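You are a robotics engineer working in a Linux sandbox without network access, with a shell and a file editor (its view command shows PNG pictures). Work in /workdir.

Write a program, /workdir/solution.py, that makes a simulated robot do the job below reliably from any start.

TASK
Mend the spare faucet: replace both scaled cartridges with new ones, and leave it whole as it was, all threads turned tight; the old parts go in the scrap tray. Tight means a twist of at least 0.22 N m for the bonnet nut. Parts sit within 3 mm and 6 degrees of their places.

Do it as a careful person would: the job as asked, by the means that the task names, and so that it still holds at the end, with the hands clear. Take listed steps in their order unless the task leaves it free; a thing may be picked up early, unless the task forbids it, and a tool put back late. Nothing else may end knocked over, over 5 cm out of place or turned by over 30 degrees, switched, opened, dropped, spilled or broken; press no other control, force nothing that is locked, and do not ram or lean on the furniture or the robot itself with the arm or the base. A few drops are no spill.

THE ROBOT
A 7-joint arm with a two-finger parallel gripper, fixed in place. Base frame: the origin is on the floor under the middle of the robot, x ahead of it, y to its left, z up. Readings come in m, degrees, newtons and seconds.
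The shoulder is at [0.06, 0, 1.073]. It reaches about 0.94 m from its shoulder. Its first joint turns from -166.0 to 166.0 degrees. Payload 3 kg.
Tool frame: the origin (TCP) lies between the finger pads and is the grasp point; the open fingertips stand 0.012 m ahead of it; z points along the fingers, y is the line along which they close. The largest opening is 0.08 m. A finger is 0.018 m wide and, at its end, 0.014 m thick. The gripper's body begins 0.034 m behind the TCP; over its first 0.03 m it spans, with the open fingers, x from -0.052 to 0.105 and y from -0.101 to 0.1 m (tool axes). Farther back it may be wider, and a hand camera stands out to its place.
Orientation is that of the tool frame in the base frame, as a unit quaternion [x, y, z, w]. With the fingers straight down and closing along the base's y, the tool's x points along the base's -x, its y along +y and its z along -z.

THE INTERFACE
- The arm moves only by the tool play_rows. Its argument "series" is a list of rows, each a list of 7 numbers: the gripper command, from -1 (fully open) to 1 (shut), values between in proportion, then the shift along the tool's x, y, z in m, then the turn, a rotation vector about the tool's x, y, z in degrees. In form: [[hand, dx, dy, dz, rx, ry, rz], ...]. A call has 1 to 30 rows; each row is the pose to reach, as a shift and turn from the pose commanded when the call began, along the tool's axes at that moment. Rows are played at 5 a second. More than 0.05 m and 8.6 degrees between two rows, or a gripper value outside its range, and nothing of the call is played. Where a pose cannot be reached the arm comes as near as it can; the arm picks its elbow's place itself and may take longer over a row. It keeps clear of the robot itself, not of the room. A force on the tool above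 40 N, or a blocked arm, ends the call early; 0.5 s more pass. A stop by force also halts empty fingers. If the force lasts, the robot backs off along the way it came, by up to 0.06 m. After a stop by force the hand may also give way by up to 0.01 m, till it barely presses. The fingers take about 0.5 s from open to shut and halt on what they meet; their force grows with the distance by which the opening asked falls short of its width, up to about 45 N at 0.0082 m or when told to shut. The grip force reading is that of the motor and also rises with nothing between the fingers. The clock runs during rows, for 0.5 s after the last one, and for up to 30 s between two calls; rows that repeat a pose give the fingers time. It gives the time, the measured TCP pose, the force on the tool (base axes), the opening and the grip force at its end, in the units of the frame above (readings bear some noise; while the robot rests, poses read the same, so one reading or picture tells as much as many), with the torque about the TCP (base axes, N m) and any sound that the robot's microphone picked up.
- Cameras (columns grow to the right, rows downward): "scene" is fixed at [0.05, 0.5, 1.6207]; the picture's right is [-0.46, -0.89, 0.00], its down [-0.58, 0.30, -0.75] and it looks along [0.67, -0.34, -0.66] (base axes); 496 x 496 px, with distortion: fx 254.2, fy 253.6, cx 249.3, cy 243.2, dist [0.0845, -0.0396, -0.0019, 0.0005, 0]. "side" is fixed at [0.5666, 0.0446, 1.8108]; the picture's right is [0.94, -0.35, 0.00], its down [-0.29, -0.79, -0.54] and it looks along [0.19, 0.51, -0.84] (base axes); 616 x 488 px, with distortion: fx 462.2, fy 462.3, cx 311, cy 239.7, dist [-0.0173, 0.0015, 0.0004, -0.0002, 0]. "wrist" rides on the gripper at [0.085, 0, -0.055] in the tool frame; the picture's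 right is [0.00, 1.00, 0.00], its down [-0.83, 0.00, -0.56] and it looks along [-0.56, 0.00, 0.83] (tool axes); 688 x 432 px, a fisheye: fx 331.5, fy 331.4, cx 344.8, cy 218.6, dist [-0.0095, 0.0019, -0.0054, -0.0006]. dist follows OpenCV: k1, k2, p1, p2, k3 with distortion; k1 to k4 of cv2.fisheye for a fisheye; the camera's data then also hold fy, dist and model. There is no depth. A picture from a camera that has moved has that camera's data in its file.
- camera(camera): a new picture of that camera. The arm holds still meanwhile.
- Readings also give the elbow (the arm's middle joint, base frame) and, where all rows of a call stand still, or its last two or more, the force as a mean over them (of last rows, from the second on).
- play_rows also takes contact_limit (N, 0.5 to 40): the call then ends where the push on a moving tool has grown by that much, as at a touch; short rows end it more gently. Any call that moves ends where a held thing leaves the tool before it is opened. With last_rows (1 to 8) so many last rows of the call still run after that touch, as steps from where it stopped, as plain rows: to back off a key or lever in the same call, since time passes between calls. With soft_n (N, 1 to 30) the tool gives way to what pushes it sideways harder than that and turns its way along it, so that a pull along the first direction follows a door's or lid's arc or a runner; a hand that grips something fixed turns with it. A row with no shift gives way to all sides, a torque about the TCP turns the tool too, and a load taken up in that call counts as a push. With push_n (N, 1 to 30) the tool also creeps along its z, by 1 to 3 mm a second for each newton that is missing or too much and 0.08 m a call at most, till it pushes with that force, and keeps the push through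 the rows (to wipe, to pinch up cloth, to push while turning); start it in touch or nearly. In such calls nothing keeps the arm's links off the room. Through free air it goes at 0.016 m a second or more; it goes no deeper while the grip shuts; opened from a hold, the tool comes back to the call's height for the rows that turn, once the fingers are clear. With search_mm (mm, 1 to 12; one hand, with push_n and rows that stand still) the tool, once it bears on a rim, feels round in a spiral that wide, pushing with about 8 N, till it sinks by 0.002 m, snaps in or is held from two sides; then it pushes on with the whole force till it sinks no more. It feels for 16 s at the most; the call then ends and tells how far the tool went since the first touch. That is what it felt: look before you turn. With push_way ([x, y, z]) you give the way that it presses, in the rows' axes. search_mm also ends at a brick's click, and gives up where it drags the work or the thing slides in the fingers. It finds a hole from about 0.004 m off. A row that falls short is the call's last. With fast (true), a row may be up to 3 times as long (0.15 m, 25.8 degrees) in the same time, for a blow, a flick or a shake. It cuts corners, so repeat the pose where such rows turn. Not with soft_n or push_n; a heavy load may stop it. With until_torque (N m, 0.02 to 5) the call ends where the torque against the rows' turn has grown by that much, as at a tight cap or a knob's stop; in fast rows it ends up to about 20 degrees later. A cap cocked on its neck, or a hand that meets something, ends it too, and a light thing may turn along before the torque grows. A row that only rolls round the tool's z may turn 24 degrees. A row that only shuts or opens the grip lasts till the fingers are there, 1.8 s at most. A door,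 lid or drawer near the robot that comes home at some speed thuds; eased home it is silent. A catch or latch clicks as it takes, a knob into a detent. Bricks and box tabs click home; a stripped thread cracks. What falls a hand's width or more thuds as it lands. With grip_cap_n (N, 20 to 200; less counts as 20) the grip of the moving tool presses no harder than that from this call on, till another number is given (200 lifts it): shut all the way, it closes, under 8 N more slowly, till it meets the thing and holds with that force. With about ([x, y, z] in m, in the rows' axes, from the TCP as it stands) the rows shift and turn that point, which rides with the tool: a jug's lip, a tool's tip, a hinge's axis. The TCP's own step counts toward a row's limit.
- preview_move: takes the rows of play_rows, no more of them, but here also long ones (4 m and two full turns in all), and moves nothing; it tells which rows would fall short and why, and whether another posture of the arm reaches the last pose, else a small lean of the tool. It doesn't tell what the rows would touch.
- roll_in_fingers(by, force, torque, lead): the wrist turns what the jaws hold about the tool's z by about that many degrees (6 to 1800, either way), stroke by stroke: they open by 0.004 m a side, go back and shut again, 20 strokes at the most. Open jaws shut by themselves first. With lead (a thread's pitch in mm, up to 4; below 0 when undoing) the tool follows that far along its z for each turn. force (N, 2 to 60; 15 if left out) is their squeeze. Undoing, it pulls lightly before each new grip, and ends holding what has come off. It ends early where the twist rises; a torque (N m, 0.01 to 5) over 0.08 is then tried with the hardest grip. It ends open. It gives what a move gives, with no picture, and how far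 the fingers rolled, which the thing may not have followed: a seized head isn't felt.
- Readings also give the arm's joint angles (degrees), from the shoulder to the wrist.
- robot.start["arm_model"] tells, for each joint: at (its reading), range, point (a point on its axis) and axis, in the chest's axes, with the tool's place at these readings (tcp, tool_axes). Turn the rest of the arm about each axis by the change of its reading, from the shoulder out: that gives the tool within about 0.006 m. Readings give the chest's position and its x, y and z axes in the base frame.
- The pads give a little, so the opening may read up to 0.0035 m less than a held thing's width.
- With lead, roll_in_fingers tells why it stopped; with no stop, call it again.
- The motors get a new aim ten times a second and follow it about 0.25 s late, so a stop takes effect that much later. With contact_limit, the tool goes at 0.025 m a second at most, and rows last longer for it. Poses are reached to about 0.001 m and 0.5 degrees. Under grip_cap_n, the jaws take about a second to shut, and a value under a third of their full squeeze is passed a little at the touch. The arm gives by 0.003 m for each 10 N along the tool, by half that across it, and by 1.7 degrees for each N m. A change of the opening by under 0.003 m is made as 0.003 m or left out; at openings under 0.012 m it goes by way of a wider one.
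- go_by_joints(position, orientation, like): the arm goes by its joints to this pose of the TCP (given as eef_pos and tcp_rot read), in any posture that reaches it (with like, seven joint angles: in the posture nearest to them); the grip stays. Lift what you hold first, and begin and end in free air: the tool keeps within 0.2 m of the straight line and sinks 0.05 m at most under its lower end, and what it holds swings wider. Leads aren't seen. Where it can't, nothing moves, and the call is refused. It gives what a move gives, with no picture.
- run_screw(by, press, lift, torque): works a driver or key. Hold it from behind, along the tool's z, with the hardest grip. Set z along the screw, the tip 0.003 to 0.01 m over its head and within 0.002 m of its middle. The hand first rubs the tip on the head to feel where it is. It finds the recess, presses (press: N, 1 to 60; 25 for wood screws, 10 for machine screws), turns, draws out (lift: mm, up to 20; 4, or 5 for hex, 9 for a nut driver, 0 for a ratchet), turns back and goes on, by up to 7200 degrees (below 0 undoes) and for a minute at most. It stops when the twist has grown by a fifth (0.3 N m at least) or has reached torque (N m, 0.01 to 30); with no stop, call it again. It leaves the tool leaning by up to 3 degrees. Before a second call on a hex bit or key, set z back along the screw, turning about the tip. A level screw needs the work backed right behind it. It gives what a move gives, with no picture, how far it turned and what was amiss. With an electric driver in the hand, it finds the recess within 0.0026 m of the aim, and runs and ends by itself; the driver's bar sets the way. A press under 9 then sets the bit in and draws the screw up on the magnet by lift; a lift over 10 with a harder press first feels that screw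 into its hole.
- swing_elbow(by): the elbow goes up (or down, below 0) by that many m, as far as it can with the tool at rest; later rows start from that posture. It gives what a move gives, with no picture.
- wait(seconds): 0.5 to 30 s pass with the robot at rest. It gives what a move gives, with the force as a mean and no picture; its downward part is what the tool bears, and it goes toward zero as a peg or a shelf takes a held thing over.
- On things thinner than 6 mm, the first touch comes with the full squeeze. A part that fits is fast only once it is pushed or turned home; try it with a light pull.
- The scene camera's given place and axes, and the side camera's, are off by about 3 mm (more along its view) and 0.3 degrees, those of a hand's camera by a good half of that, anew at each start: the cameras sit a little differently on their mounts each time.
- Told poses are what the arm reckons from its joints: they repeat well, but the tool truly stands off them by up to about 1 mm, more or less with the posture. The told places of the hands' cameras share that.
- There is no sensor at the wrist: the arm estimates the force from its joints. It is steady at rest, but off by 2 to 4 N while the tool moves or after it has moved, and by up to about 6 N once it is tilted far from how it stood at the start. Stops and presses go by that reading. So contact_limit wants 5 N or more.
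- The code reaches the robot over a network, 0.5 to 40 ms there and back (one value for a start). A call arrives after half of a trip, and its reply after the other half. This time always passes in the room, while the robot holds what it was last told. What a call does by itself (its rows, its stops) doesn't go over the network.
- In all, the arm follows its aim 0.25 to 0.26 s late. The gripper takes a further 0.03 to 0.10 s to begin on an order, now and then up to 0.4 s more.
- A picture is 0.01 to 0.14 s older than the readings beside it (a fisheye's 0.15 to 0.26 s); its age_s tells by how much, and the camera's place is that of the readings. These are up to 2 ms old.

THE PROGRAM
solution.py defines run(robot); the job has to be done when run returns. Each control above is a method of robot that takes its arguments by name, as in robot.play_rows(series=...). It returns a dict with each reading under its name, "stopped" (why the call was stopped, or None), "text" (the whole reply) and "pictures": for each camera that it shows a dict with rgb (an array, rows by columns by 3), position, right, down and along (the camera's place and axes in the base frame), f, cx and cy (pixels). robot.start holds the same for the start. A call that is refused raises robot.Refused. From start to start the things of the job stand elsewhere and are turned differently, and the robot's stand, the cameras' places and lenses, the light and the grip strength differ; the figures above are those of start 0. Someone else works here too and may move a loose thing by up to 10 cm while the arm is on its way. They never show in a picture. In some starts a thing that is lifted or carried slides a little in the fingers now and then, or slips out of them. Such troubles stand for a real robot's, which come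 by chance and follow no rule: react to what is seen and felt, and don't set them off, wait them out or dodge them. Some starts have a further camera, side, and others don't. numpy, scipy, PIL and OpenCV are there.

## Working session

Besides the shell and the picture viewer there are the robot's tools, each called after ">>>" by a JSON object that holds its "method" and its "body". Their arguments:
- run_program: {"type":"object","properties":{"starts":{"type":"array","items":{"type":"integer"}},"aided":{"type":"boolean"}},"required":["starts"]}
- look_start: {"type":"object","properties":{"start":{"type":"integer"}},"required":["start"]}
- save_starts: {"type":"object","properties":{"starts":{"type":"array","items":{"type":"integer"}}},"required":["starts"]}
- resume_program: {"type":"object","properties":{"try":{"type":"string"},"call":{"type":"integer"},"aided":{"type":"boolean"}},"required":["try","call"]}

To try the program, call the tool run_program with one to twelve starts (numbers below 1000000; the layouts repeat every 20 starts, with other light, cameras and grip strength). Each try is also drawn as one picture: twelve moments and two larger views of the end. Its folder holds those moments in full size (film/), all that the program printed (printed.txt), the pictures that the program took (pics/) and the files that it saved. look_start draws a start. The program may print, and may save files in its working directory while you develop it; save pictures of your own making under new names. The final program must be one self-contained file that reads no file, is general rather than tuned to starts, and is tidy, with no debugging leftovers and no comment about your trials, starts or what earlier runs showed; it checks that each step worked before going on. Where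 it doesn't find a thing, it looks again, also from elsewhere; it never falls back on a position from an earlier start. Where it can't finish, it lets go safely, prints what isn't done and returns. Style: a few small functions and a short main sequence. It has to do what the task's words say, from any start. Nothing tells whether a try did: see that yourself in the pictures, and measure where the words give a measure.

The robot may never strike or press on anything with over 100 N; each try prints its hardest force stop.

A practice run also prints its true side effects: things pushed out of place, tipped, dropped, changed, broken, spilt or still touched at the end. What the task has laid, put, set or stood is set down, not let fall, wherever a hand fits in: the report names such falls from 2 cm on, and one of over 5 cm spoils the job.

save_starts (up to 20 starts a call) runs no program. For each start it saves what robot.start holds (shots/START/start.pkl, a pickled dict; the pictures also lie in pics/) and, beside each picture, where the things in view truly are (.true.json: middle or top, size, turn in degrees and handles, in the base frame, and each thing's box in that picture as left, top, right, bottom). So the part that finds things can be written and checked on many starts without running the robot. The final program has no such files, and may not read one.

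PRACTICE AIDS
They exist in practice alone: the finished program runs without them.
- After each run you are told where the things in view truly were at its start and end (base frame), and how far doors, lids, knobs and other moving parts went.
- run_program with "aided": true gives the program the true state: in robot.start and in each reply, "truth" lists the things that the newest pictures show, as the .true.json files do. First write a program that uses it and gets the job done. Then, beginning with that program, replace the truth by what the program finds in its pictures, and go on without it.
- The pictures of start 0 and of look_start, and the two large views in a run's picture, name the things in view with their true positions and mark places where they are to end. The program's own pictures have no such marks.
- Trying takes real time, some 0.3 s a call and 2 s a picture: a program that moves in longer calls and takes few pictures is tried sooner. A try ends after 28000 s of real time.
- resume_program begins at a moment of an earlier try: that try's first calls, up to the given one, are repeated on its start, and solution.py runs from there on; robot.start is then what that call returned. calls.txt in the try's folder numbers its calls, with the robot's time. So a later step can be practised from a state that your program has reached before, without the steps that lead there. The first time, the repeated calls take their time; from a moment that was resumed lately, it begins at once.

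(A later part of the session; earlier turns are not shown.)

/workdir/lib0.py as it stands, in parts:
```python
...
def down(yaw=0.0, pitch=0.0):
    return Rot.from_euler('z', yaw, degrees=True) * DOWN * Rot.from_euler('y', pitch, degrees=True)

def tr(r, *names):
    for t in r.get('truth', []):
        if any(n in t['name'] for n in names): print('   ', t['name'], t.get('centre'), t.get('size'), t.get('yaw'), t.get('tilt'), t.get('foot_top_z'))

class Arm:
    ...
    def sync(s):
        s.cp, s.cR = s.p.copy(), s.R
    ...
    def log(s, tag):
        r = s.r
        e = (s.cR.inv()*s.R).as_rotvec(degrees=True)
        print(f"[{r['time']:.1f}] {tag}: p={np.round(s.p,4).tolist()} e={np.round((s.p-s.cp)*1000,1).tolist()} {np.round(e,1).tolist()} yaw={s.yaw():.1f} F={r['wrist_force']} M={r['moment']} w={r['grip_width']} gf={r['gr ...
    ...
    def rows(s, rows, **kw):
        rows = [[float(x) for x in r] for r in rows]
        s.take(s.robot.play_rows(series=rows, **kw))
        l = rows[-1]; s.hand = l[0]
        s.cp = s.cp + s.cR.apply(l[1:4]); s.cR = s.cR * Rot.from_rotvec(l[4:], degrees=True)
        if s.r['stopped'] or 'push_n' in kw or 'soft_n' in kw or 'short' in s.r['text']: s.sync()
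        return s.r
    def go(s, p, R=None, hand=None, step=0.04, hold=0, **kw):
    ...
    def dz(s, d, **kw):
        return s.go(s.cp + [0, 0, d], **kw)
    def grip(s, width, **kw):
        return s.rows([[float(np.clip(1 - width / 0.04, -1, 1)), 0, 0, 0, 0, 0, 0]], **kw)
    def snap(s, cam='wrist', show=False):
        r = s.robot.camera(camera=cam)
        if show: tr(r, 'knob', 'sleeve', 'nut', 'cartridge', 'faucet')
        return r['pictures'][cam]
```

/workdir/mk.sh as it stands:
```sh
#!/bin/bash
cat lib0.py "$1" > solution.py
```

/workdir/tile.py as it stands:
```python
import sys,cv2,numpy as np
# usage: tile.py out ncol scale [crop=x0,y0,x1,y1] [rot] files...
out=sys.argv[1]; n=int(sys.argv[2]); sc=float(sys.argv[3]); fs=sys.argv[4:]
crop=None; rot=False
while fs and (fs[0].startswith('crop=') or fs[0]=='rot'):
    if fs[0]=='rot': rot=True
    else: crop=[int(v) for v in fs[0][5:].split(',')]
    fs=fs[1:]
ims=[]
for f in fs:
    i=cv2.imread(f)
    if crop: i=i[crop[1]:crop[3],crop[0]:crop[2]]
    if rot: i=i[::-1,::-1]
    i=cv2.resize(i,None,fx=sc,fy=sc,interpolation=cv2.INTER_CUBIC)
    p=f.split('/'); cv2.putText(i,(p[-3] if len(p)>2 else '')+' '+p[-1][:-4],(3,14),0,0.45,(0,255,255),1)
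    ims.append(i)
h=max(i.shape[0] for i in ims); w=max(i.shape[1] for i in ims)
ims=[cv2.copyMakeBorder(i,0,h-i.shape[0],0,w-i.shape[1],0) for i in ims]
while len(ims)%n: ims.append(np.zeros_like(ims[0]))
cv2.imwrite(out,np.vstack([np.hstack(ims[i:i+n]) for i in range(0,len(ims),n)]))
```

>>> {"method": "resume_program", "body": {"try": "008_start18", "call": 76, "aided": true}}

```text
start 18: the program ran to its end; ended at 156 s after 99 calls; force stops 0; side effects: none; picture: runs/009_start18/film.png
truly, at the start (base frame, m): spare faucet middle [0.475, 0.342, 0.919], turned -91.0 degrees; brass cartridge middle [0.44, 0.527, 0.894], turned 126.0 degrees; trim sleeve middle [0.506, 0.417, 0.928], turned -91.0 degrees; brass cartridge middle [0.623, 0.443, 0.894], turned -165.0 degrees; trim sleeve middle [0.503, 0.267, 0.928], turned -91.0 degrees; hot knob middle [0.506, 0.417, 0.968], turned -91.0 degrees; cold knob middle [0.503, 0.267, 0.968], turned -91.0 degrees; scrap tray top [0.47, 0.13, 0.864], turned -80.0 degrees
truly, at the end (base frame, m): spare faucet middle [0.475, 0.342, 0.919], turned -91.0 degrees; brass cartridge middle [0.44, 0.527, 0.894], turned 126.0 degrees; trim sleeve middle [0.506, 0.416, 0.928], turned -91.0 degrees; trim sleeve middle [0.593, 0.12, 0.882], turned -90.0 degrees; hot knob middle [0.506, 0.416, 0.968], turned -91.0 degrees; bonnet nut middle [0.503, 0.266, 0.936], turned 53.0 degrees; cold knob middle [0.598, 0.24, 0.877], turned -91.0 degrees; scaled cartridge middle [0.503, 0.266, 0.94], turned -91.0 degrees; scrap tray top [0.47, 0.13, 0.864], turned -80.0 degrees; scrap tray middle [0.47, 0.13, 0.872], turned -80.0 degrees; glass blending bowl middle [0.712, 0.272, 0.885], turned -90.0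 degrees; top right bench drawer middle [0.566, 0.346, 0.714], slid to 0.0 (shut 0.0, open 0.359); salt crock middle [0.72, 0.135, 0.898], turned -90.0 degrees; vitamin tablet middle [0.676, 0.474, 0.867], turned -90.0 degrees; tablet press middle [0.75, 0.38, 0.886], turned -90.0 degrees; cartridge holder middle [0.555, 0.545, 0.871], turned -90.0 degrees
truly, parts that move: top right bench drawer slides from 0 (shut) to 359 (open) mm: 0 at the start, 0 to 0 on the way, 0 at the end; mirror dimmer turns from 0 (shut) to 120 (open) degrees: 0 at the start, 0 to 0 on the way, 0 at the end; tablet press lever turns from 0 (shut) to 95 (open) degrees: 95 at the start, 95 to 95 on the way, 95 at the end; makeup mirror head turns from 0 (shut) to 35 (open) degrees: -0 at the start, -0 to -0 on the way, -0 at the end
ut [0.503, 0.266, 0.934] [0.036, 0.036, 0.027] 53.0 0 [0.92, 0.947]
[116.9] pull: p=[0.5019, 0.2669, 0.9467] e=[-0.9, 0.2, -1.1] [-0.1, -0.2, -0.5] yaw=150.5 F=[-3.4, -0.1, -0.3] M=[0.05, -0.07, -0.04] w=0.035 gf=39.4 
[122.7] turn: p=[0.5024, 0.2665, 0.9464] e=[-0.4, -0.2, 0.6] [-0.1, -0.2, -0.3] yaw=150.3 F=[-0.3, -3.5, 0.6] M=[0.05, 0.03, -0.1] w=0.035 gf=39.3 
    bonnet nut [0.503, 0.266, 0.934] [0.036, 0.036, 0.027] 113.0 0 [0.921, 0.948]
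[123.4] pull: p=[0.5024, 0.2665, 0.9464] e=[-0.4, -0.2, -1.4] [-0.1, -0.2, -0.3] yaw=150.3 F=[0.5, -3.6, -1.9] M=[0.03, 0.02, -0.06] w=0.035 gf=38.9 
[128.1] turn: p=[0.5021, 0.2666, 0.9467] e=[-0.7, -0.1, 0.9] [-0.1, -0.1, -0.6] yaw=150.6 F=[-4.5, -1.8, 5.1] M=[-0.04, 0.08, 0.04] w=0.035 gf=38.8 
    bonnet nut [0.503, 0.266, 0.935] [0.036, 0.036, 0.027] 173.0 0 [0.921, 0.948]
[128.9] pull: p=[0.5021, 0.2666, 0.9468] e=[-0.7, -0.1, -1.0] [-0.2, -0.2, -0.3] yaw=150.3 F=[-3.0, -0.7, -0.5] M=[0.08, -0.02, 0.0] w=0.035 gf=39.1 
[134.1] turn: p=[0.5021, 0.2666, 0.9463] e=[-0.7, -0.1, 0.5] [-0.1, -0.2, -0.5] yaw=150.5 F=[-2.0, -2.2, 2.6] M=[0.16, -0.02, -0.05] w=0.035 gf=38.8 
    bonnet nut [0.503, 0.266, 0.935] [0.036, 0.036, 0.027] -127.0 0 [0.921, 0.948]
[134.9] pull: p=[0.5021, 0.2666, 0.9463] e=[-0.7, -0.1, -1.5] [-0.2, -0.2, -0.3] yaw=150.3 F=[-1.5, -1.2, -2.4] M=[0.2, -0.07, -0.04] w=0.035 gf=38.9 
[140.7] turn: p=[0.5019, 0.2667, 0.9466] e=[-0.9, 0.0, 0.8] [-0.1, -0.3, -0.7] yaw=150.7 F=[-3.0, -1.4, 2.3] M=[0.04, -0.05, -0.1] w=0.035 gf=39.2 
    bonnet nut [0.503, 0.266, 0.935] [0.036, 0.036, 0.027] -67.0 0 [0.922, 0.949]
[141.4] pull: p=[0.5019, 0.2667, 0.9466] e=[-0.9, 0.0, -1.2] [-0.1, -0.3, -0.6] yaw=150.6 F=[-2.6, -0.9, -0.2] M=[0.05, -0.04, -0.08] w=0.035 gf=39.2 
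[146.1] turn: p=[0.5019, 0.2668, 0.9464] e=[-0.9, 0.1, 0.6] [0.0, -0.3, -0.3] yaw=150.3 F=[-3.8, -2.7, 1.1] M=[0.27, 0.15, -0.02] w=0.035 gf=39.1 
    bonnet nut [0.503, 0.266, 0.936] [0.036, 0.036, 0.027] -7.0 0 [0.922, 0.949]
[146.8] pull: p=[0.5019, 0.2668, 0.9464] e=[-0.9, 0.1, -1.4] [0.0, -0.3, -0.2] yaw=150.2 F=[-2.7, -1.5, -3.5] M=[0.26, 0.11, 0.0] w=0.035 gf=39.0 
[152.2] turn: p=[0.5024, 0.2663, 0.947] e=[-0.4, -0.4, 1.2] [-0.3, -0.1, -0.5] yaw=150.5 F=[-6.5, -2.5, 6.3] M=[0.11, -0.23, -0.08] w=0.035 gf=39.0 
    bonnet nut [0.503, 0.266, 0.936] [0.036, 0.036, 0.027] 53.0 0 [0.922, 0.949]
[153.0] pull: p=[0.5023, 0.2662, 0.947] e=[-0.5, -0.5, -0.8] [-0.1, -0.1, -0.5] yaw=150.5 F=[-0.2, -0.2, -0.3] M=[-0.02, -0.1, 0.01] w=0.035 gf=38.8
```

```bash
cd /workdir; cut -c1-200 runs/009_start18/printed.txt  | head -24; tail -1 runs/009_start18/calls.txt; cat > e7.py <<'EOF'

def run(robot):
    a = Arm(robot)
    a.hand = -0.15
    for k in range(14):
        a.grip(0); 
        a.rows([[1,0,0,0,0,0,-20*i] for i in (1,2,3)]); a.log('turn'); z0 = a.p[2]
        a.dz(0.004); a.log('pull');  tr(robot.camera(camera='wrist'), 'nut', 'scaled')
        if a.p[2] - z0 > 0.0025 and a.r['wrist_force'][2] > -2.5: break
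        a.dz(-0.004)
        a.grip(0.046)
        a.rows([[a.hand,0,0,0,0,0,20*i] for i in (1,2,3)])
    for i in range(4):
        a.dz(0.004); a.log('pull');  tr(robot.camera(camera='wrist'), 'nut', 'scaled')
    a.dz(0.05); a.log('up'); a.snap()
    a.go([0.41, 0.255, 1.01], down(90)); a.log('a'); a.snap()
    a.go([0.41, 0.255, 0.91], down(90)); a.log('a')
    a.go([0.41, 0.255, 0.87], contact_limit=6); a.log('touch')
    a.grip(0.05); a.log('open'); a.snap(show=True)
    a.dz(0.13); a.log('up'); a.snap()
    a.go([0.503, 0.266, 1.0], down(90)); a.log('a'); a.snap()
    a.go([0.503, 0.266, 0.96], down(90)); a.log('a'); a.snap(show=True)
EOF
./mk.sh e7.py
```

```text
[71.7] s: p=[0.5026, 0.2667, 0.9461] e=[-0.2, 0.0, 0.3] [-0.1, 0.1, -0.2] yaw=90.2 F=[-0.6, -0.8, 0.6] M=[0.04, -0.12, -0.04] w=0.0462 gf=0.1 
[74.3] turn: p=[0.5024, 0.2666, 0.9466] e=[-0.4, -0.1, 0.8] [-0.2, -0.0, -0.1] yaw=150.1 F=[0.1, -1.3, 0.7] M=[-0.01, 0.01, -0.08] w=0.0347 gf=38.2 
    bonnet nut [0.503, 0.267, 0.932] [0.036, 0.036, 0.027] -8.0 0 [0.918, 0.945]
[75.1] pull: p=[0.5024, 0.2666, 0.9466] e=[-0.4, -0.1, -1.2] [-0.2, -0.0, -0.2] yaw=150.2 F=[1.2, -0.6, -4.1] M=[0.03, -0.08, -0.03] w=0.0347 gf=39.0 
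[80.5] turn: p=[0.5022, 0.2666, 0.9466] e=[-0.6, -0.1, 0.8] [0.1, -0.1, -0.3] yaw=150.3 F=[-0.1, -1.7, 0.3] M=[0.18, -0.01, -0.06] w=0.0347 gf=38.5 
    bonnet nut [0.503, 0.267, 0.932] [0.036, 0.036, 0.027] 52.0 0 [0.918, 0.945]
[81.2] pull: p=[0.5022, 0.2666, 0.9466] e=[-0.6, -0.1, -1.2] [0.1, -0.1, -0.2] yaw=150.2 F=[0.4, -1.4, -2.7] M=[0.19, -0.06, -0.08] w=0.0347 gf=38.8 
[86.4] turn: p=[0.5024, 0.2664, 0.9468] e=[-0.4, -0.3, 1.0] [0.1, 0.1, -0.5] yaw=150.5 F=[0.3, -1.0, 2.2] M=[0.18, 0.1, 0.01] w=0.0347 gf=38.5 
    bonnet nut [0.503, 0.267, 0.932] [0.036, 0.036, 0.027] 112.0 0 [0.919, 0.946]
[87.1] pull: p=[0.5024, 0.2664, 0.9468] e=[-0.4, -0.3, -1.0] [0.1, 0.1, -0.3] yaw=150.3 F=[1.3, -0.4, -1.1] M=[0.12, 0.15, 0.06] w=0.0347 gf=38.9 
[92.6] turn: p=[0.5024, 0.2667, 0.9464] e=[-0.4, 0.0, 0.6] [-0.2, -0.2, -0.5] yaw=150.5 F=[0.1, -0.7, 0.7] M=[0.03, 0.13, -0.02] w=0.0347 gf=38.6 
    bonnet nut [0.503, 0.266, 0.933] [0.036, 0.036, 0.027] 172.0 0 [0.919, 0.946]
[93.3] pull: p=[0.5024, 0.2667, 0.9464] e=[-0.4, 0.0, -1.4] [-0.2, -0.2, -0.3] yaw=150.3 F=[1.1, 0.2, -3.8] M=[0.01, 0.09, -0.03] w=0.0347 gf=38.6 
[98.0] turn: p=[0.5018, 0.267, 0.9463] e=[-1.0, 0.3, 0.5] [-0.0, -0.1, -0.6] yaw=150.6 F=[-3.5, -1.3, 0.6] M=[0.1, -0.06, -0.03] w=0.035 gf=38.9 
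    bonnet nut [0.503, 0.266, 0.933] [0.036, 0.036, 0.027] -128.0 0 [0.919, 0.946]
[98.8] pull: p=[0.5018, 0.267, 0.9463] e=[-1.0, 0.3, -1.5] [-0.1, -0.2, -0.6] yaw=150.6 F=[-2.4, 0.1, -4.9] M=[0.15, -0.11, 0.04] w=0.035 gf=39.0 
[104.0] turn: p=[0.5023, 0.2666, 0.9467] e=[-0.5, -0.1, 0.9] [0.1, -0.0, -0.5] yaw=150.5 F=[-1.1, -1.3, 0.6] M=[0.04, -0.13, -0.03] w=0.035 gf=38.4 
    bonnet nut [0.503, 0.266, 0.933] [0.036, 0.036, 0.027] -68.0 0 [0.92, 0.947]
[104.8] pull: p=[0.5023, 0.2666, 0.9467] e=[-0.5, -0.1, -1.1] [0.1, -0.0, -0.2] yaw=150.2 F=[-0.8, -1.1, -1.7] M=[0.07, -0.12, -0.04] w=0.035 gf=39.1 
[110.1] turn: p=[0.5023, 0.2667, 0.9467] e=[-0.5, 0.0, 0.9] [0.0, 0.0, -0.5] yaw=150.5 F=[0.2, -1.0, 1.3] M=[0.25, -0.05, -0.01] w=0.035 gf=38.9 
    bonnet nut [0.503, 0.266, 0.934] [0.036, 0.036, 0.027] -7.0 0 [0.92, 0.947]
[110.9] pull: p=[0.5023, 0.2667, 0.9467] e=[-0.5, 0.0, -1.1] [0.0, 0.0, -0.3] yaw=150.3 F=[0.8, -0.6, -1.5] M=[0.23, -0.05, -0.03] w=0.035 gf=38.8 
[116.2] turn: p=[0.5019, 0.2669, 0.9467] e=[-0.9, 0.2, 0.9] [-0.1, -0.2, -0.6] yaw=150.6 F=[-5.1, -1.3, 4.7] M=[0.03, 0.0, -0.06] w=0.035 gf=39.1 
    bonnet nut [0.503, 0.266, 0.934] [0.036, 0.036, 0.027] 53.0 0 [0.92, 0.947]
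175 156.2 s play_rows
```

>>> {"method": "resume_program", "body": {"try": "009_start18", "call": 175, "aided": true}}

```text
start 18: the program ran to its end; ended at 191 s after 47 calls; force stops 1, the hardest at 47 N; side effects: none; picture: runs/010_start18/film.png
truly, at the start (base frame, m): spare faucet middle [0.475, 0.342, 0.919], turned -91.0 degrees; brass cartridge middle [0.44, 0.527, 0.894], turned 126.0 degrees; trim sleeve middle [0.506, 0.417, 0.928], turned -91.0 degrees; brass cartridge middle [0.623, 0.443, 0.894], turned -165.0 degrees; trim sleeve middle [0.503, 0.267, 0.928], turned -91.0 degrees; hot knob middle [0.506, 0.417, 0.968], turned -91.0 degrees; cold knob middle [0.503, 0.267, 0.968], turned -91.0 degrees; scrap tray top [0.47, 0.13, 0.864], turned -80.0 degrees
truly, at the end (base frame, m): spare faucet middle [0.475, 0.342, 0.919], turned -91.0 degrees; brass cartridge middle [0.44, 0.527, 0.894], turned 126.0 degrees; trim sleeve middle [0.506, 0.416, 0.928], turned -91.0 degrees; brass cartridge middle [0.623, 0.443, 0.894], turned -165.0 degrees; trim sleeve middle [0.593, 0.12, 0.882], turned -90.0 degrees; hot knob middle [0.506, 0.416, 0.968], turned -91.0 degrees; bonnet nut middle [0.155, 0.082, 0.063], turned 42.0 degrees; cold knob middle [0.598, 0.24, 0.877], turned -91.0 degrees; scaled cartridge middle [0.503, 0.267, 0.94], turned -92.0 degrees; scrap tray top [0.47, 0.13, 0.864], turned -80.0 degrees; scrap tray middle [0.47, 0.13, 0.872], turned -80.0 degrees; glass blending bowl middle [0.712, 0.272, 0.885], turned -90.0 degrees; top right bench drawer middle [0.566, 0.346, 0.714], slid to 0.0 (shut 0.0, open 0.359); salt crock middle [0.72, 0.135, 0.898], turned -90.0 degrees; vitamin tablet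 middle [0.676, 0.474, 0.867], turned -90.0 degrees; tablet press middle [0.75, 0.38, 0.886], turned -90.0 degrees
truly, parts that move: top right bench drawer slides from 0 (shut) to 359 (open) mm: 0 at the start, 0 to 0 on the way, 0 at the end
ps so far: 1, the hardest at 47 N | stopped in row 1: the force on the tool passed its limit at 47 N (the readings are from after the stop); the commanded pose is now the measured one
[187.1] open: p=[0.416, 0.259, 0.928] e=[-1.9, 0.6, -0.2] [-0.2, -0.2, 0.0] yaw=90.1 F=[0.0, -0.7, 4.0] M=[0.22, -0.31, -0.09] w=0.0502 gf=0.0 stops so far: 1, the hardest at 47 N
    spare faucet [0.475, 0.342, 0.919] [0.25, 0.169, 0.118] -91.0 0 [0.86, 0.978]
    brass cartridge [0.44, 0.527, 0.894] [0.018, 0.018, 0.068] 126.0 0 [0.86, 0.928]
    trim sleeve [0.506, 0.416, 0.928] [0.048, 0.048, 0.044] -91.0 0 [0.906, 0.95]
    brass cartridge [0.623, 0.443, 0.894] [0.018, 0.018, 0.068] -165.0 0 [0.86, 0.928]
    trim sleeve [0.593, 0.12, 0.882] [0.048, 0.048, 0.044] -90.0 0 [0.86, 0.904]
    hot knob [0.506, 0.416, 0.968] [0.044, 0.044, 0.034] -91.0 0 [0.951, 0.985]
    bonnet nut [0.287, 0.302, 0.573] [0.036, 0.036, 0.027] -31.0 113 [0.544, 0.601]
    cold knob [0.598, 0.24, 0.877] [0.044, 0.044, 0.034] -91.0 0 [0.86, 0.894]
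    scaled cartridge [0.503, 0.267, 0.94] [0.018, 0.018, 0.068] -92.0 1 [0.906, 0.974]
    cartridge holder [0.555, 0.545, 0.871] [0.044, 0.1, 0.022] -90.0 0 [0.86, 0.882]
[188.5] up: p=[0.4168, 0.2597, 1.0581] e=[-1.1, 1.3, -0.1] [-0.6, 0.2, -0.2] yaw=90.2 F=[-0.6, 0.2, 0.6] M=[0.01, -0.19, -0.08] w=0.0502 gf=0.0 heard: thud, thud | stops so far: 1, the hardest at 47 N
[189.9] a: p=[0.5021, 0.2665, 0.9985] e=[-0.9, 0.5, -1.5] [-0.6, 0.2, -0.1] yaw=90.1 F=[0.8, -1.1, 1.1] M=[0.12, 0.22, -0.04] w=0.0502 gf=0.0 stops so far: 1, the hardest at 47 N
[190.8] a: p=[0.5013, 0.2667, 0.9585] e=[-1.7, 0.7, -1.5] [-0.5, 0.3, -0.1] yaw=90.1 F=[-0.4, 0.1, 1.2] M=[0.05, -0.09, 0.06] w=0.0502 gf=0.0 stops so far: 1, the hardest at 47 N
    spare faucet [0.475, 0.342, 0.919] [0.25, 0.169, 0.118] -91.0 0 [0.86, 0.978]
    brass cartridge [0.44, 0.527, 0.894] [0.018, 0.018, 0.068] 126.0 0 [0.86, 0.928]
    trim sleeve [0.506, 0.416, 0.928] [0.048, 0.048, 0.044] -91.0 0 [0.906, 0.95]
    brass cartridge [0.623, 0.443, 0.894] [0.018, 0.018, 0.068] -165.0 0 [0.86, 0.928]
    trim sleeve [0.593, 0.12, 0.882] [0.048, 0.048, 0.044] -90.0 0 [0.86, 0.904]
    hot knob [0.506, 0.416, 0.968] [0.044, 0.044, 0.034] -91.0 0 [0.951, 0.985]
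    bonnet nut [0.155, 0.082, 0.063] [0.036, 0.036, 0.027] 42.0 90 [0.038, 0.089]
    cold knob [0.598, 0.24, 0.877] [0.044, 0.044, 0.034] -91.0 0 [0.86, 0.894]
    scaled cartridge [0.503, 0.267, 0.94] [0.018, 0.018, 0.068] -92.0 1 [0.906, 0.974]
```

```bash
cd /workdir; grep -v -e 'brass' -e 'knob' -e sleeve -e holder -e 'faucet' runs/010_start18/printed.txt | cut -c1-220 | head -48; ls runs/010_start18/pics/*.png | tail -8; python3 tile.py v/a.png 2 1.3 rot $(ls runs/010_start18/pics/*_wrist.png | tail -n 6)
```

```text
[158.7] turn: p=[0.5019, 0.2668, 0.9465] e=[-0.7, -0.5, 0.3] [-0.1, -0.2, -0.4] yaw=150.6 F=[-3.8, -1.7, 1.7] M=[0.14, -0.03, -0.09] w=0.035 gf=38.8 
[159.5] pull: p=[0.5019, 0.2668, 0.9465] e=[-0.7, -0.5, -3.7] [-0.0, -0.3, -0.3] yaw=150.5 F=[-2.2, -0.3, -8.5] M=[0.19, -0.09, -0.09] w=0.035 gf=39.1 
    bonnet nut [0.503, 0.266, 0.936] [0.036, 0.036, 0.027] 114.0 0 [0.923, 0.95]
    scaled cartridge [0.503, 0.266, 0.94] [0.018, 0.018, 0.068] -91.0 0 [0.906, 0.974]
[164.6] turn: p=[0.5026, 0.2665, 0.9466] e=[0.0, -0.8, 0.4] [-0.1, -0.2, -0.3] yaw=150.5 F=[-1.1, -2.8, 0.6] M=[-0.04, -0.18, 0.0] w=0.035 gf=39.0 
[165.3] pull: p=[0.5026, 0.2665, 0.9467] e=[0.0, -0.8, -3.5] [-0.1, -0.2, -0.3] yaw=150.5 F=[0.7, -1.8, -6.3] M=[0.03, -0.27, 0.04] w=0.035 gf=38.8 
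    bonnet nut [0.503, 0.266, 0.937] [0.036, 0.036, 0.027] 174.0 0 [0.923, 0.95]
    scaled cartridge [0.503, 0.266, 0.94] [0.018, 0.018, 0.068] -91.0 0 [0.906, 0.974]
[170.5] turn: p=[0.5021, 0.2667, 0.9464] e=[-0.5, -0.6, 0.2] [-0.1, -0.3, -0.3] yaw=150.5 F=[-2.2, -1.3, 1.9] M=[0.04, 0.05, -0.09] w=0.035 gf=39.3 
[171.2] pull: p=[0.5021, 0.2667, 0.9464] e=[-0.5, -0.6, -3.8] [-0.0, -0.3, -0.3] yaw=150.5 F=[-1.2, -0.1, -7.6] M=[0.08, 0.02, -0.02] w=0.035 gf=38.7 
    bonnet nut [0.503, 0.266, 0.937] [0.036, 0.036, 0.027] -126.0 0 [0.923, 0.951]
    scaled cartridge [0.503, 0.266, 0.94] [0.018, 0.018, 0.068] -91.0 0 [0.906, 0.974]
[176.9] turn: p=[0.5023, 0.2664, 0.9462] e=[-0.3, -0.9, 0.0] [-0.1, -0.3, -0.3] yaw=150.5 F=[-0.8, -1.0, 1.6] M=[0.16, -0.17, -0.09] w=0.035 gf=39.4 
[177.7] pull: p=[0.5024, 0.2666, 0.9503] e=[-0.2, -0.7, 0.1] [0.0, -0.2, -0.2] yaw=150.3 F=[-0.6, -0.6, 0.9] M=[0.1, -0.04, -0.04] w=0.035 gf=38.9 
    bonnet nut [0.503, 0.266, 0.941] [0.036, 0.036, 0.027] -66.0 0 [0.928, 0.955]
    scaled cartridge [0.503, 0.266, 0.94] [0.018, 0.018, 0.068] -91.0 0 [0.906, 0.974]
[178.4] pull: p=[0.5024, 0.2665, 0.9539] e=[-0.2, -0.8, -0.3] [-0.1, -0.2, -0.2] yaw=150.3 F=[-0.8, -1.2, 1.2] M=[0.08, -0.04, -0.12] w=0.035 gf=39.5 
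    bonnet nut [0.503, 0.266, 0.945] [0.036, 0.036, 0.027] -66.0 0 [0.931, 0.958]
    scaled cartridge [0.503, 0.266, 0.94] [0.018, 0.018, 0.068] -91.0 0 [0.906, 0.974]
[179.2] pull: p=[0.5021, 0.2676, 0.9583] e=[-0.5, 0.3, 0.1] [-0.1, -0.2, -0.2] yaw=150.3 F=[-0.5, -2.8, 0.8] M=[0.37, -0.1, -0.13] w=0.035 gf=38.9 
    bonnet nut [0.503, 0.267, 0.949] [0.036, 0.036, 0.027] -66.0 0 [0.936, 0.963]
    scaled cartridge [0.503, 0.266, 0.94] [0.018, 0.018, 0.068] -91.0 0 [0.906, 0.974]
[180.0] pull: p=[0.5024, 0.267, 0.9621] e=[-0.2, -0.3, -0.1] [0.0, -0.2, -0.0] yaw=150.2 F=[-0.2, -2.6, 0.5] M=[0.28, -0.05, -0.09] w=0.035 gf=38.8 
    bonnet nut [0.503, 0.267, 0.953] [0.036, 0.036, 0.027] -66.0 0 [0.939, 0.966]
    scaled cartridge [0.503, 0.266, 0.94] [0.018, 0.018, 0.068] -91.0 0 [0.906, 0.974]
[180.8] pull: p=[0.5022, 0.2671, 0.9664] e=[-0.4, -0.2, 0.2] [0.0, -0.2, -0.2] yaw=150.3 F=[-0.1, -2.3, -0.2] M=[0.27, -0.01, -0.12] w=0.035 gf=39.0 
    bonnet nut [0.503, 0.267, 0.957] [0.036, 0.036, 0.027] -66.0 0 [0.944, 0.971]
    scaled cartridge [0.503, 0.266, 0.94] [0.018, 0.018, 0.068] -91.0 0 [0.906, 0.974]
[181.9] up: p=[0.5025, 0.267, 1.0164] e=[-0.1, -0.3, 0.2] [-0.1, -0.2, -0.0] yaw=150.2 F=[-0.7, -0.9, 0.4] M=[0.22, -0.08, -0.06] w=0.035 gf=39.1 
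[184.1] a: p=[0.4094, 0.2548, 1.0102] e=[-0.6, -0.2, 0.2] [-0.3, 0.0, -0.2] yaw=90.2 F=[0.5, -1.3, 0.7] M=[0.16, -0.01, -0.09] w=0.035 gf=38.4 
[185.3] a: p=[0.4149, 0.2575, 0.9291] e=[4.9, 2.5, 19.1] [6.4, -1.7, -0.2] yaw=90.3 F=[-0.4, -2.0, 36.3] M=[0.56, -3.11, -0.07] w=0.035 gf=39.1 
[186.2] touch: p=[0.4179, 0.2584, 0.9282] e=[0.0, 0.0, 0.0] [0.0, 0.0, 0.0] yaw=90.1 F=[2.7, -1.0, 2.5] M=[0.1, -0.09, -0.04] w=0.035 gf=39.1 stops so far: 1, the hardest at 47 N | stopped in row 1: the force on the tool
[187.1] open: p=[0.416, 0.259, 0.928] e=[-1.9, 0.6, -0.2] [-0.2, -0.2, 0.0] yaw=90.1 F=[0.0, -0.7, 4.0] M=[0.22, -0.31, -0.09] w=0.0502 gf=0.0 stops so far: 1, the hardest at 47 N
    bonnet nut [0.287, 0.302, 0.573] [0.036, 0.036, 0.027] -31.0 113 [0.544, 0.601]
    scaled cartridge [0.503, 0.267, 0.94] [0.018, 0.018, 0.068] -92.0 1 [0.906, 0.974]
[188.5] up: p=[0.4168, 0.2597, 1.0581] e=[-1.1, 1.3, -0.1] [-0.6, 0.2, -0.2] yaw=90.2 F=[-0.6, 0.2, 0.6] M=[0.01, -0.19, -0.08] w=0.0502 gf=0.0 heard: thud, thud | stops so far: 1, the hardest at 47 N
[189.9] a: p=[0.5021, 0.2665, 0.9985] e=[-0.9, 0.5, -1.5] [-0.6, 0.2, -0.1] yaw=90.1 F=[0.8, -1.1, 1.1] M=[0.12, 0.22, -0.04] w=0.0502 gf=0.0 stops so far: 1, the hardest at 47 N
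[190.8] a: p=[0.5013, 0.2667, 0.9585] e=[-1.7, 0.7, -1.5] [-0.5, 0.3, -0.1] yaw=90.1 F=[-0.4, 0.1, 1.2] M=[0.05, -0.09, 0.06] w=0.0502 gf=0.0 stops so far: 1, the hardest at 47 N
    bonnet nut [0.155, 0.082, 0.063] [0.036, 0.036, 0.027] 42.0 90 [0.038, 0.089]
    scaled cartridge [0.503, 0.267, 0.94] [0.018, 0.018, 0.068] -92.0 1 [0.906, 0.974]
runs/010_start18/pics/239_wrist.png
runs/010_start18/pics/241_wrist.png
runs/010_start18/pics/243_wrist.png
runs/010_start18/pics/245_wrist.png
runs/010_start18/pics/250_wrist.png
runs/010_start18/pics/252_wrist.png
runs/010_start18/pics/254_wrist.png
runs/010_start18/pics/256_wrist.png
```

View /workdir/v/a.png

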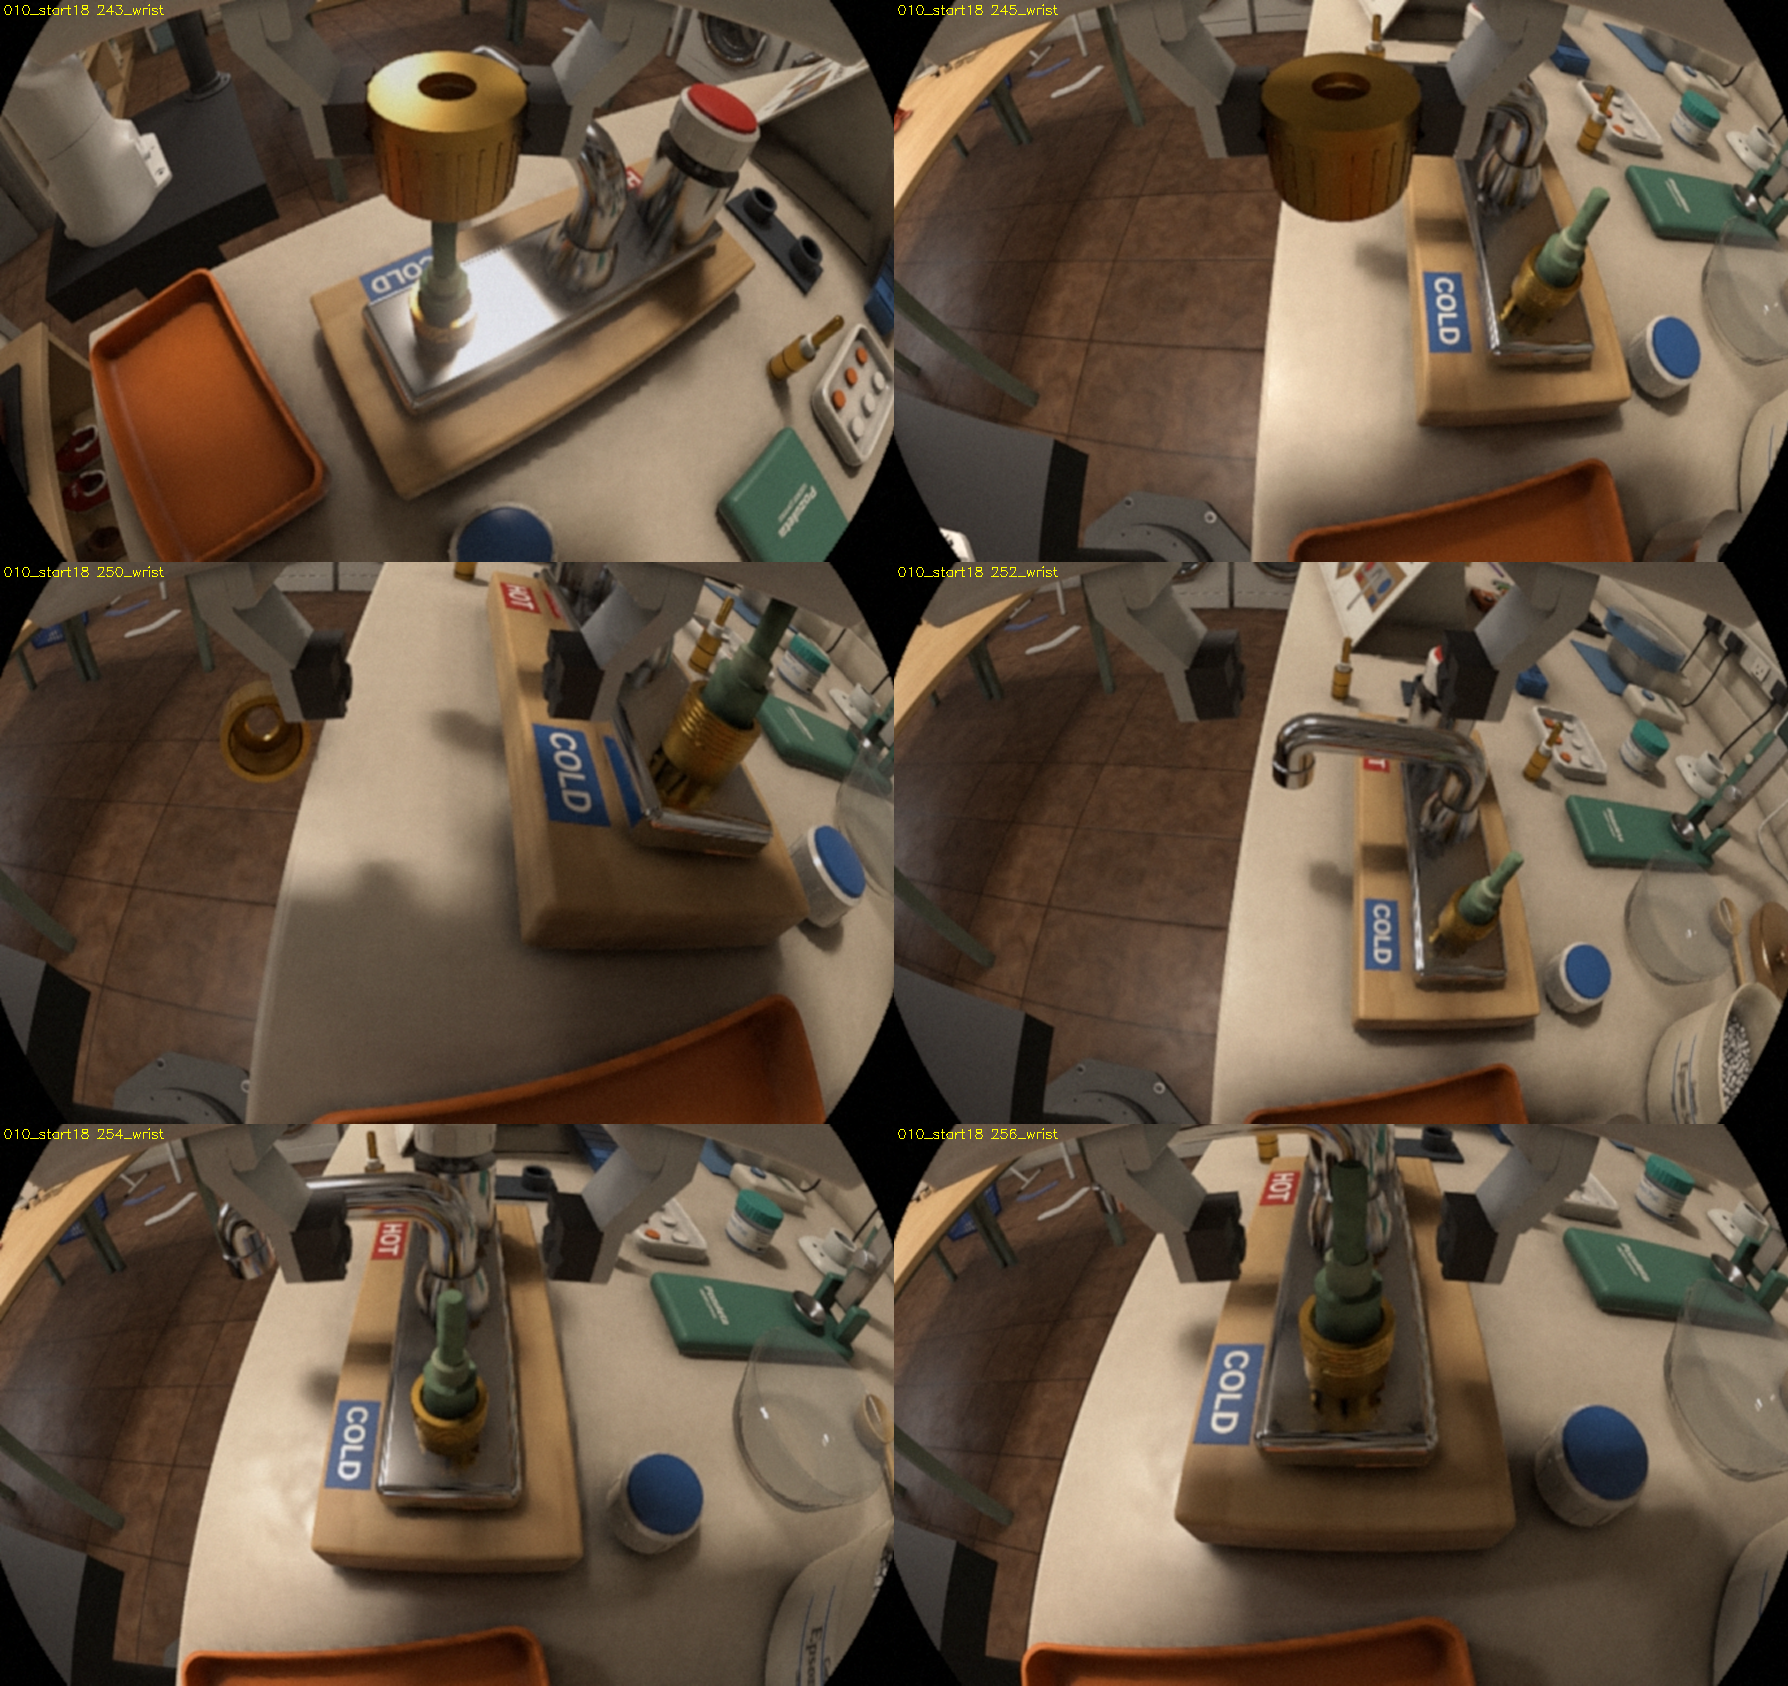

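```bash
cd /workdir; cat > geo.py <<'EOF'
import numpy as np, cv2, json, pickle
from scipy.spatial.transform import Rotation as Rot
def load(path):
    c = json.load(open(path.replace('.png', '.json')))
    for k in ('position','right','down','along','dist'): c[k] = np.array(c[k], float)
    c['rgb'] = cv2.imread(path)[:, :, ::-1].copy()
    return c
def project(c, P):
    P = np.asarray(P, float); q = (P - c['position']) @ np.array([c['right'], c['down'], c['along']]).T
    x, y, z = q[..., 0], q[..., 1], q[..., 2]; k = c['dist']
    if c['model'] == 'fisheye':
        r = np.hypot(x, y) + 1e-12; t = np.arctan2(r, z); t2 = t*t
        s = t*(1+t2*(k[0]+t2*(k[1]+t2*(k[2]+t2*k[3]))))/r; u, v = x*s, y*s
    else:
        x, y = x/z, y/z; r2 = x*x+y*y; s = 1+r2*(k[0]+r2*(k[1]+r2*k[4]))
        u = x*s+2*k[2]*x*y+k[3]*(r2+2*x*x); v = y*s+k[2]*(r2+2*y*y)+2*k[3]*x*y
    return np.stack([c['f']*u+c['cx'], c['fy']*v+c['cy']], -1)
EOF
python3 - <<'EOF'
from geo import *
import itertools
out=[]
for s in (2,3,4,6,8,9,10,11,12,14,16,17):
    d=pickle.load(open(f'shots/{s}/start.pkl','rb')); c=d['pictures']['scene']
    R=Rot.from_quat(d['tcp_rot']); p=np.array(d['eef_pos'])
    ctr=project(c,p+R.apply([0.02,0,-0.06])); dist=np.linalg.norm(p-c['position']); h=c['f']*0.15/dist
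    sc=250/h; M=np.array([[sc,0,250-sc*ctr[0]],[0,sc,250-sc*ctr[1]]])
    im=cv2.warpAffine(c['rgb'][:,:,::-1].copy(),M,(500,500),flags=cv2.INTER_CUBIC)
    def box(lo,hi,col):
        cs=np.array(list(itertools.product(*zip(lo,hi))))
        for i in range(8):
            for b in (1,2,4):
                if not i&b:
                    a=project(c,p+R.apply(cs[[i,i|b]]))@M[:,:2].T+M[:,2]
                    cv2.line(im,tuple(a[0].astype(int)),tuple(a[1].astype(int)),col,1)
    box((-0.022,-0.101,-0.064),(0.022,0.1,-0.034),(0,255,0))
    box((0.07,-0.02,-0.09),(0.11,0.02,-0.045),(0,0,255))
    out.append(im)
cv2.imwrite('v/a.png',np.vstack([np.hstack(out[i:i+4]) for i in (0,4,8)]))
EOF
```

```text
(no output)
```

View /workdir/v/a.png

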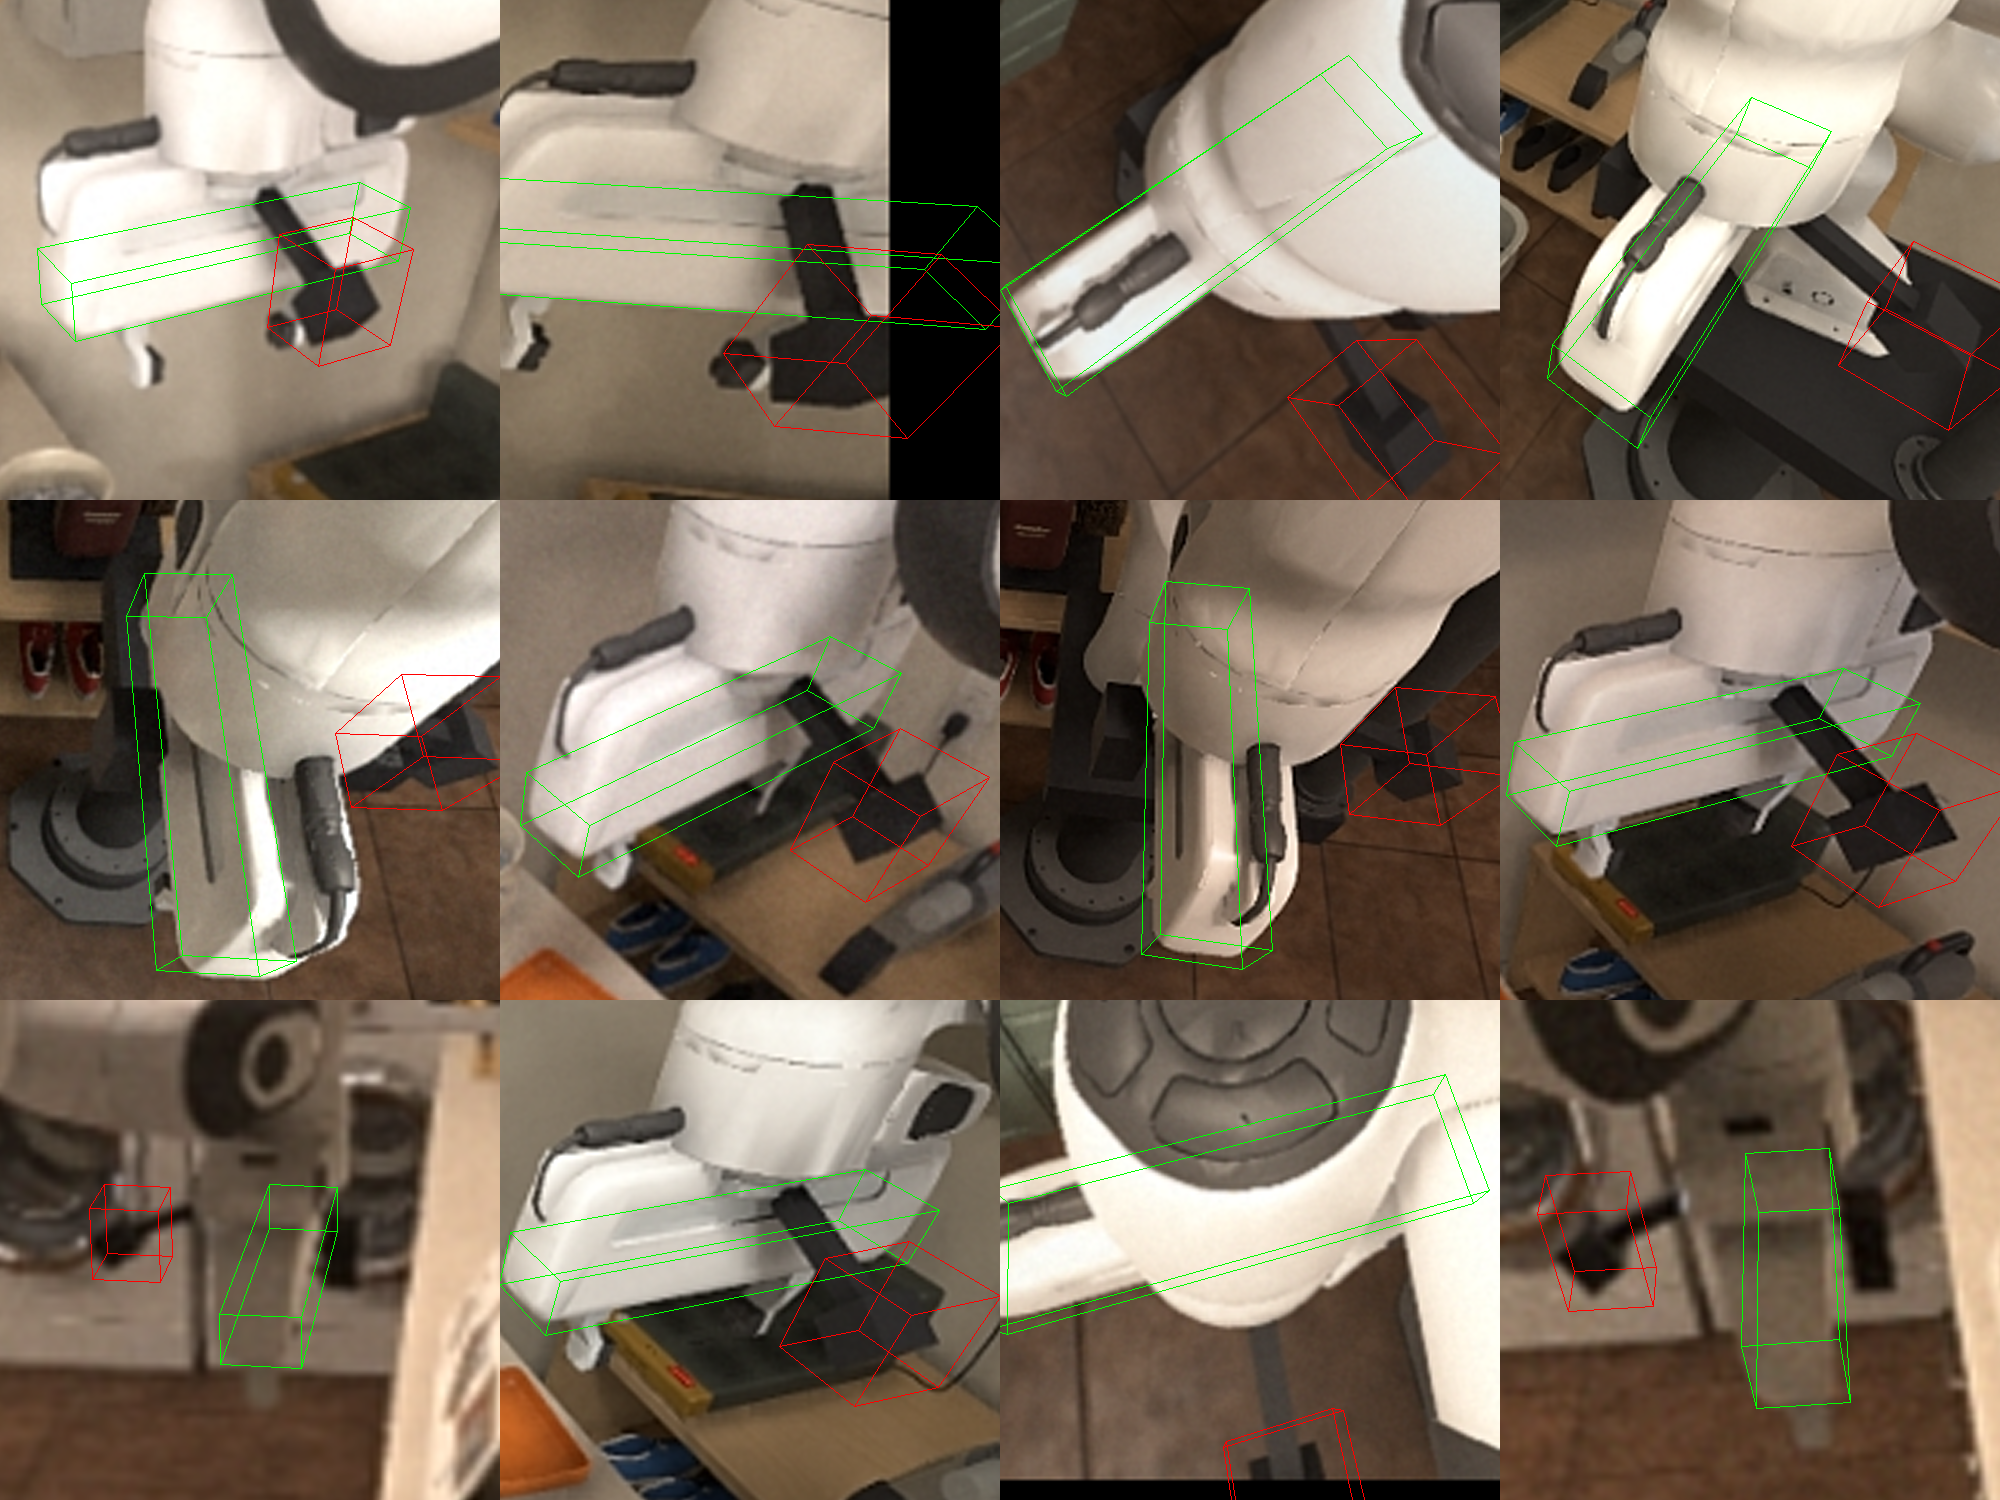

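```bash
cd /workdir; grep -n '181.9' runs/010_start18/calls.txt; cat >> lib0.py <<'EOF'
    def settle(s, p, R=None, n=4, tol=0.0003):
        R = s.cR if R is None else R
        for i in range(n):
            s.sync(); s.go(p, R)
            if np.linalg.norm(s.p - p) < tol: break
        s.sync()
    def t(s, *names):
        tr(s.robot.camera(camera='wrist'), *names)
EOF
cat > e8.py <<'EOF'

def run(robot):
    a = Arm(robot)
    a.go([0.43, 0.225, 1.02], down(0)); a.settle(np.array([0.407, 0.222, 1.0]), down(0)); a.log('a')
    a.go([0.407, 0.222, 0.90], contact_limit=8); a.log('a')
    a.go([0.407, 0.222, 0.875], contact_limit=5); a.log('touch')
    a.grip(0.048); a.log('open'); a.t('nut')
    a.dz(0.13); a.snap()
    a.go([0.503, 0.266, 1.01], down(90), hand=0.2)
    a.settle(np.array([0.503, 0.2665, 0.99]), down(90))
    a.go([0.503, 0.2665, 0.962], contact_limit=6); a.log('at stem'); a.snap()
    a.grip(0); a.log('grip'); a.snap()
    for i in range(5):
        a.dz(0.003); a.log('pull')
    a.t('scaled')
    a.dz(0.035); a.log('up'); a.t('scaled')
    a.go([0.47, 0.13, 1.0], down(90)); a.snap()
    a.go([0.47, 0.13, 0.935]); a.log('a')
    a.go([0.47, 0.13, 0.91], contact_limit=5); a.log('touch')
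    a.grip(0.03); a.dz(0.11); a.t('scaled')
    a.go([0.503, 0.267, 1.04], down(90)); a.snap()
    a.go([0.503, 0.267, 0.97], down(90)); a.snap()
    a.go([0.503, 0.267, 1.04], down(90))
    a.go([0.44, 0.527, 1.04], down(90));
    a.settle(np.array([0.44, 0.527, 1.0]), down(90)); a.snap()
EOF
./mk.sh e8.py
```

```text
209:209 181.9 s play_rows
210:210 181.9 s camera
```

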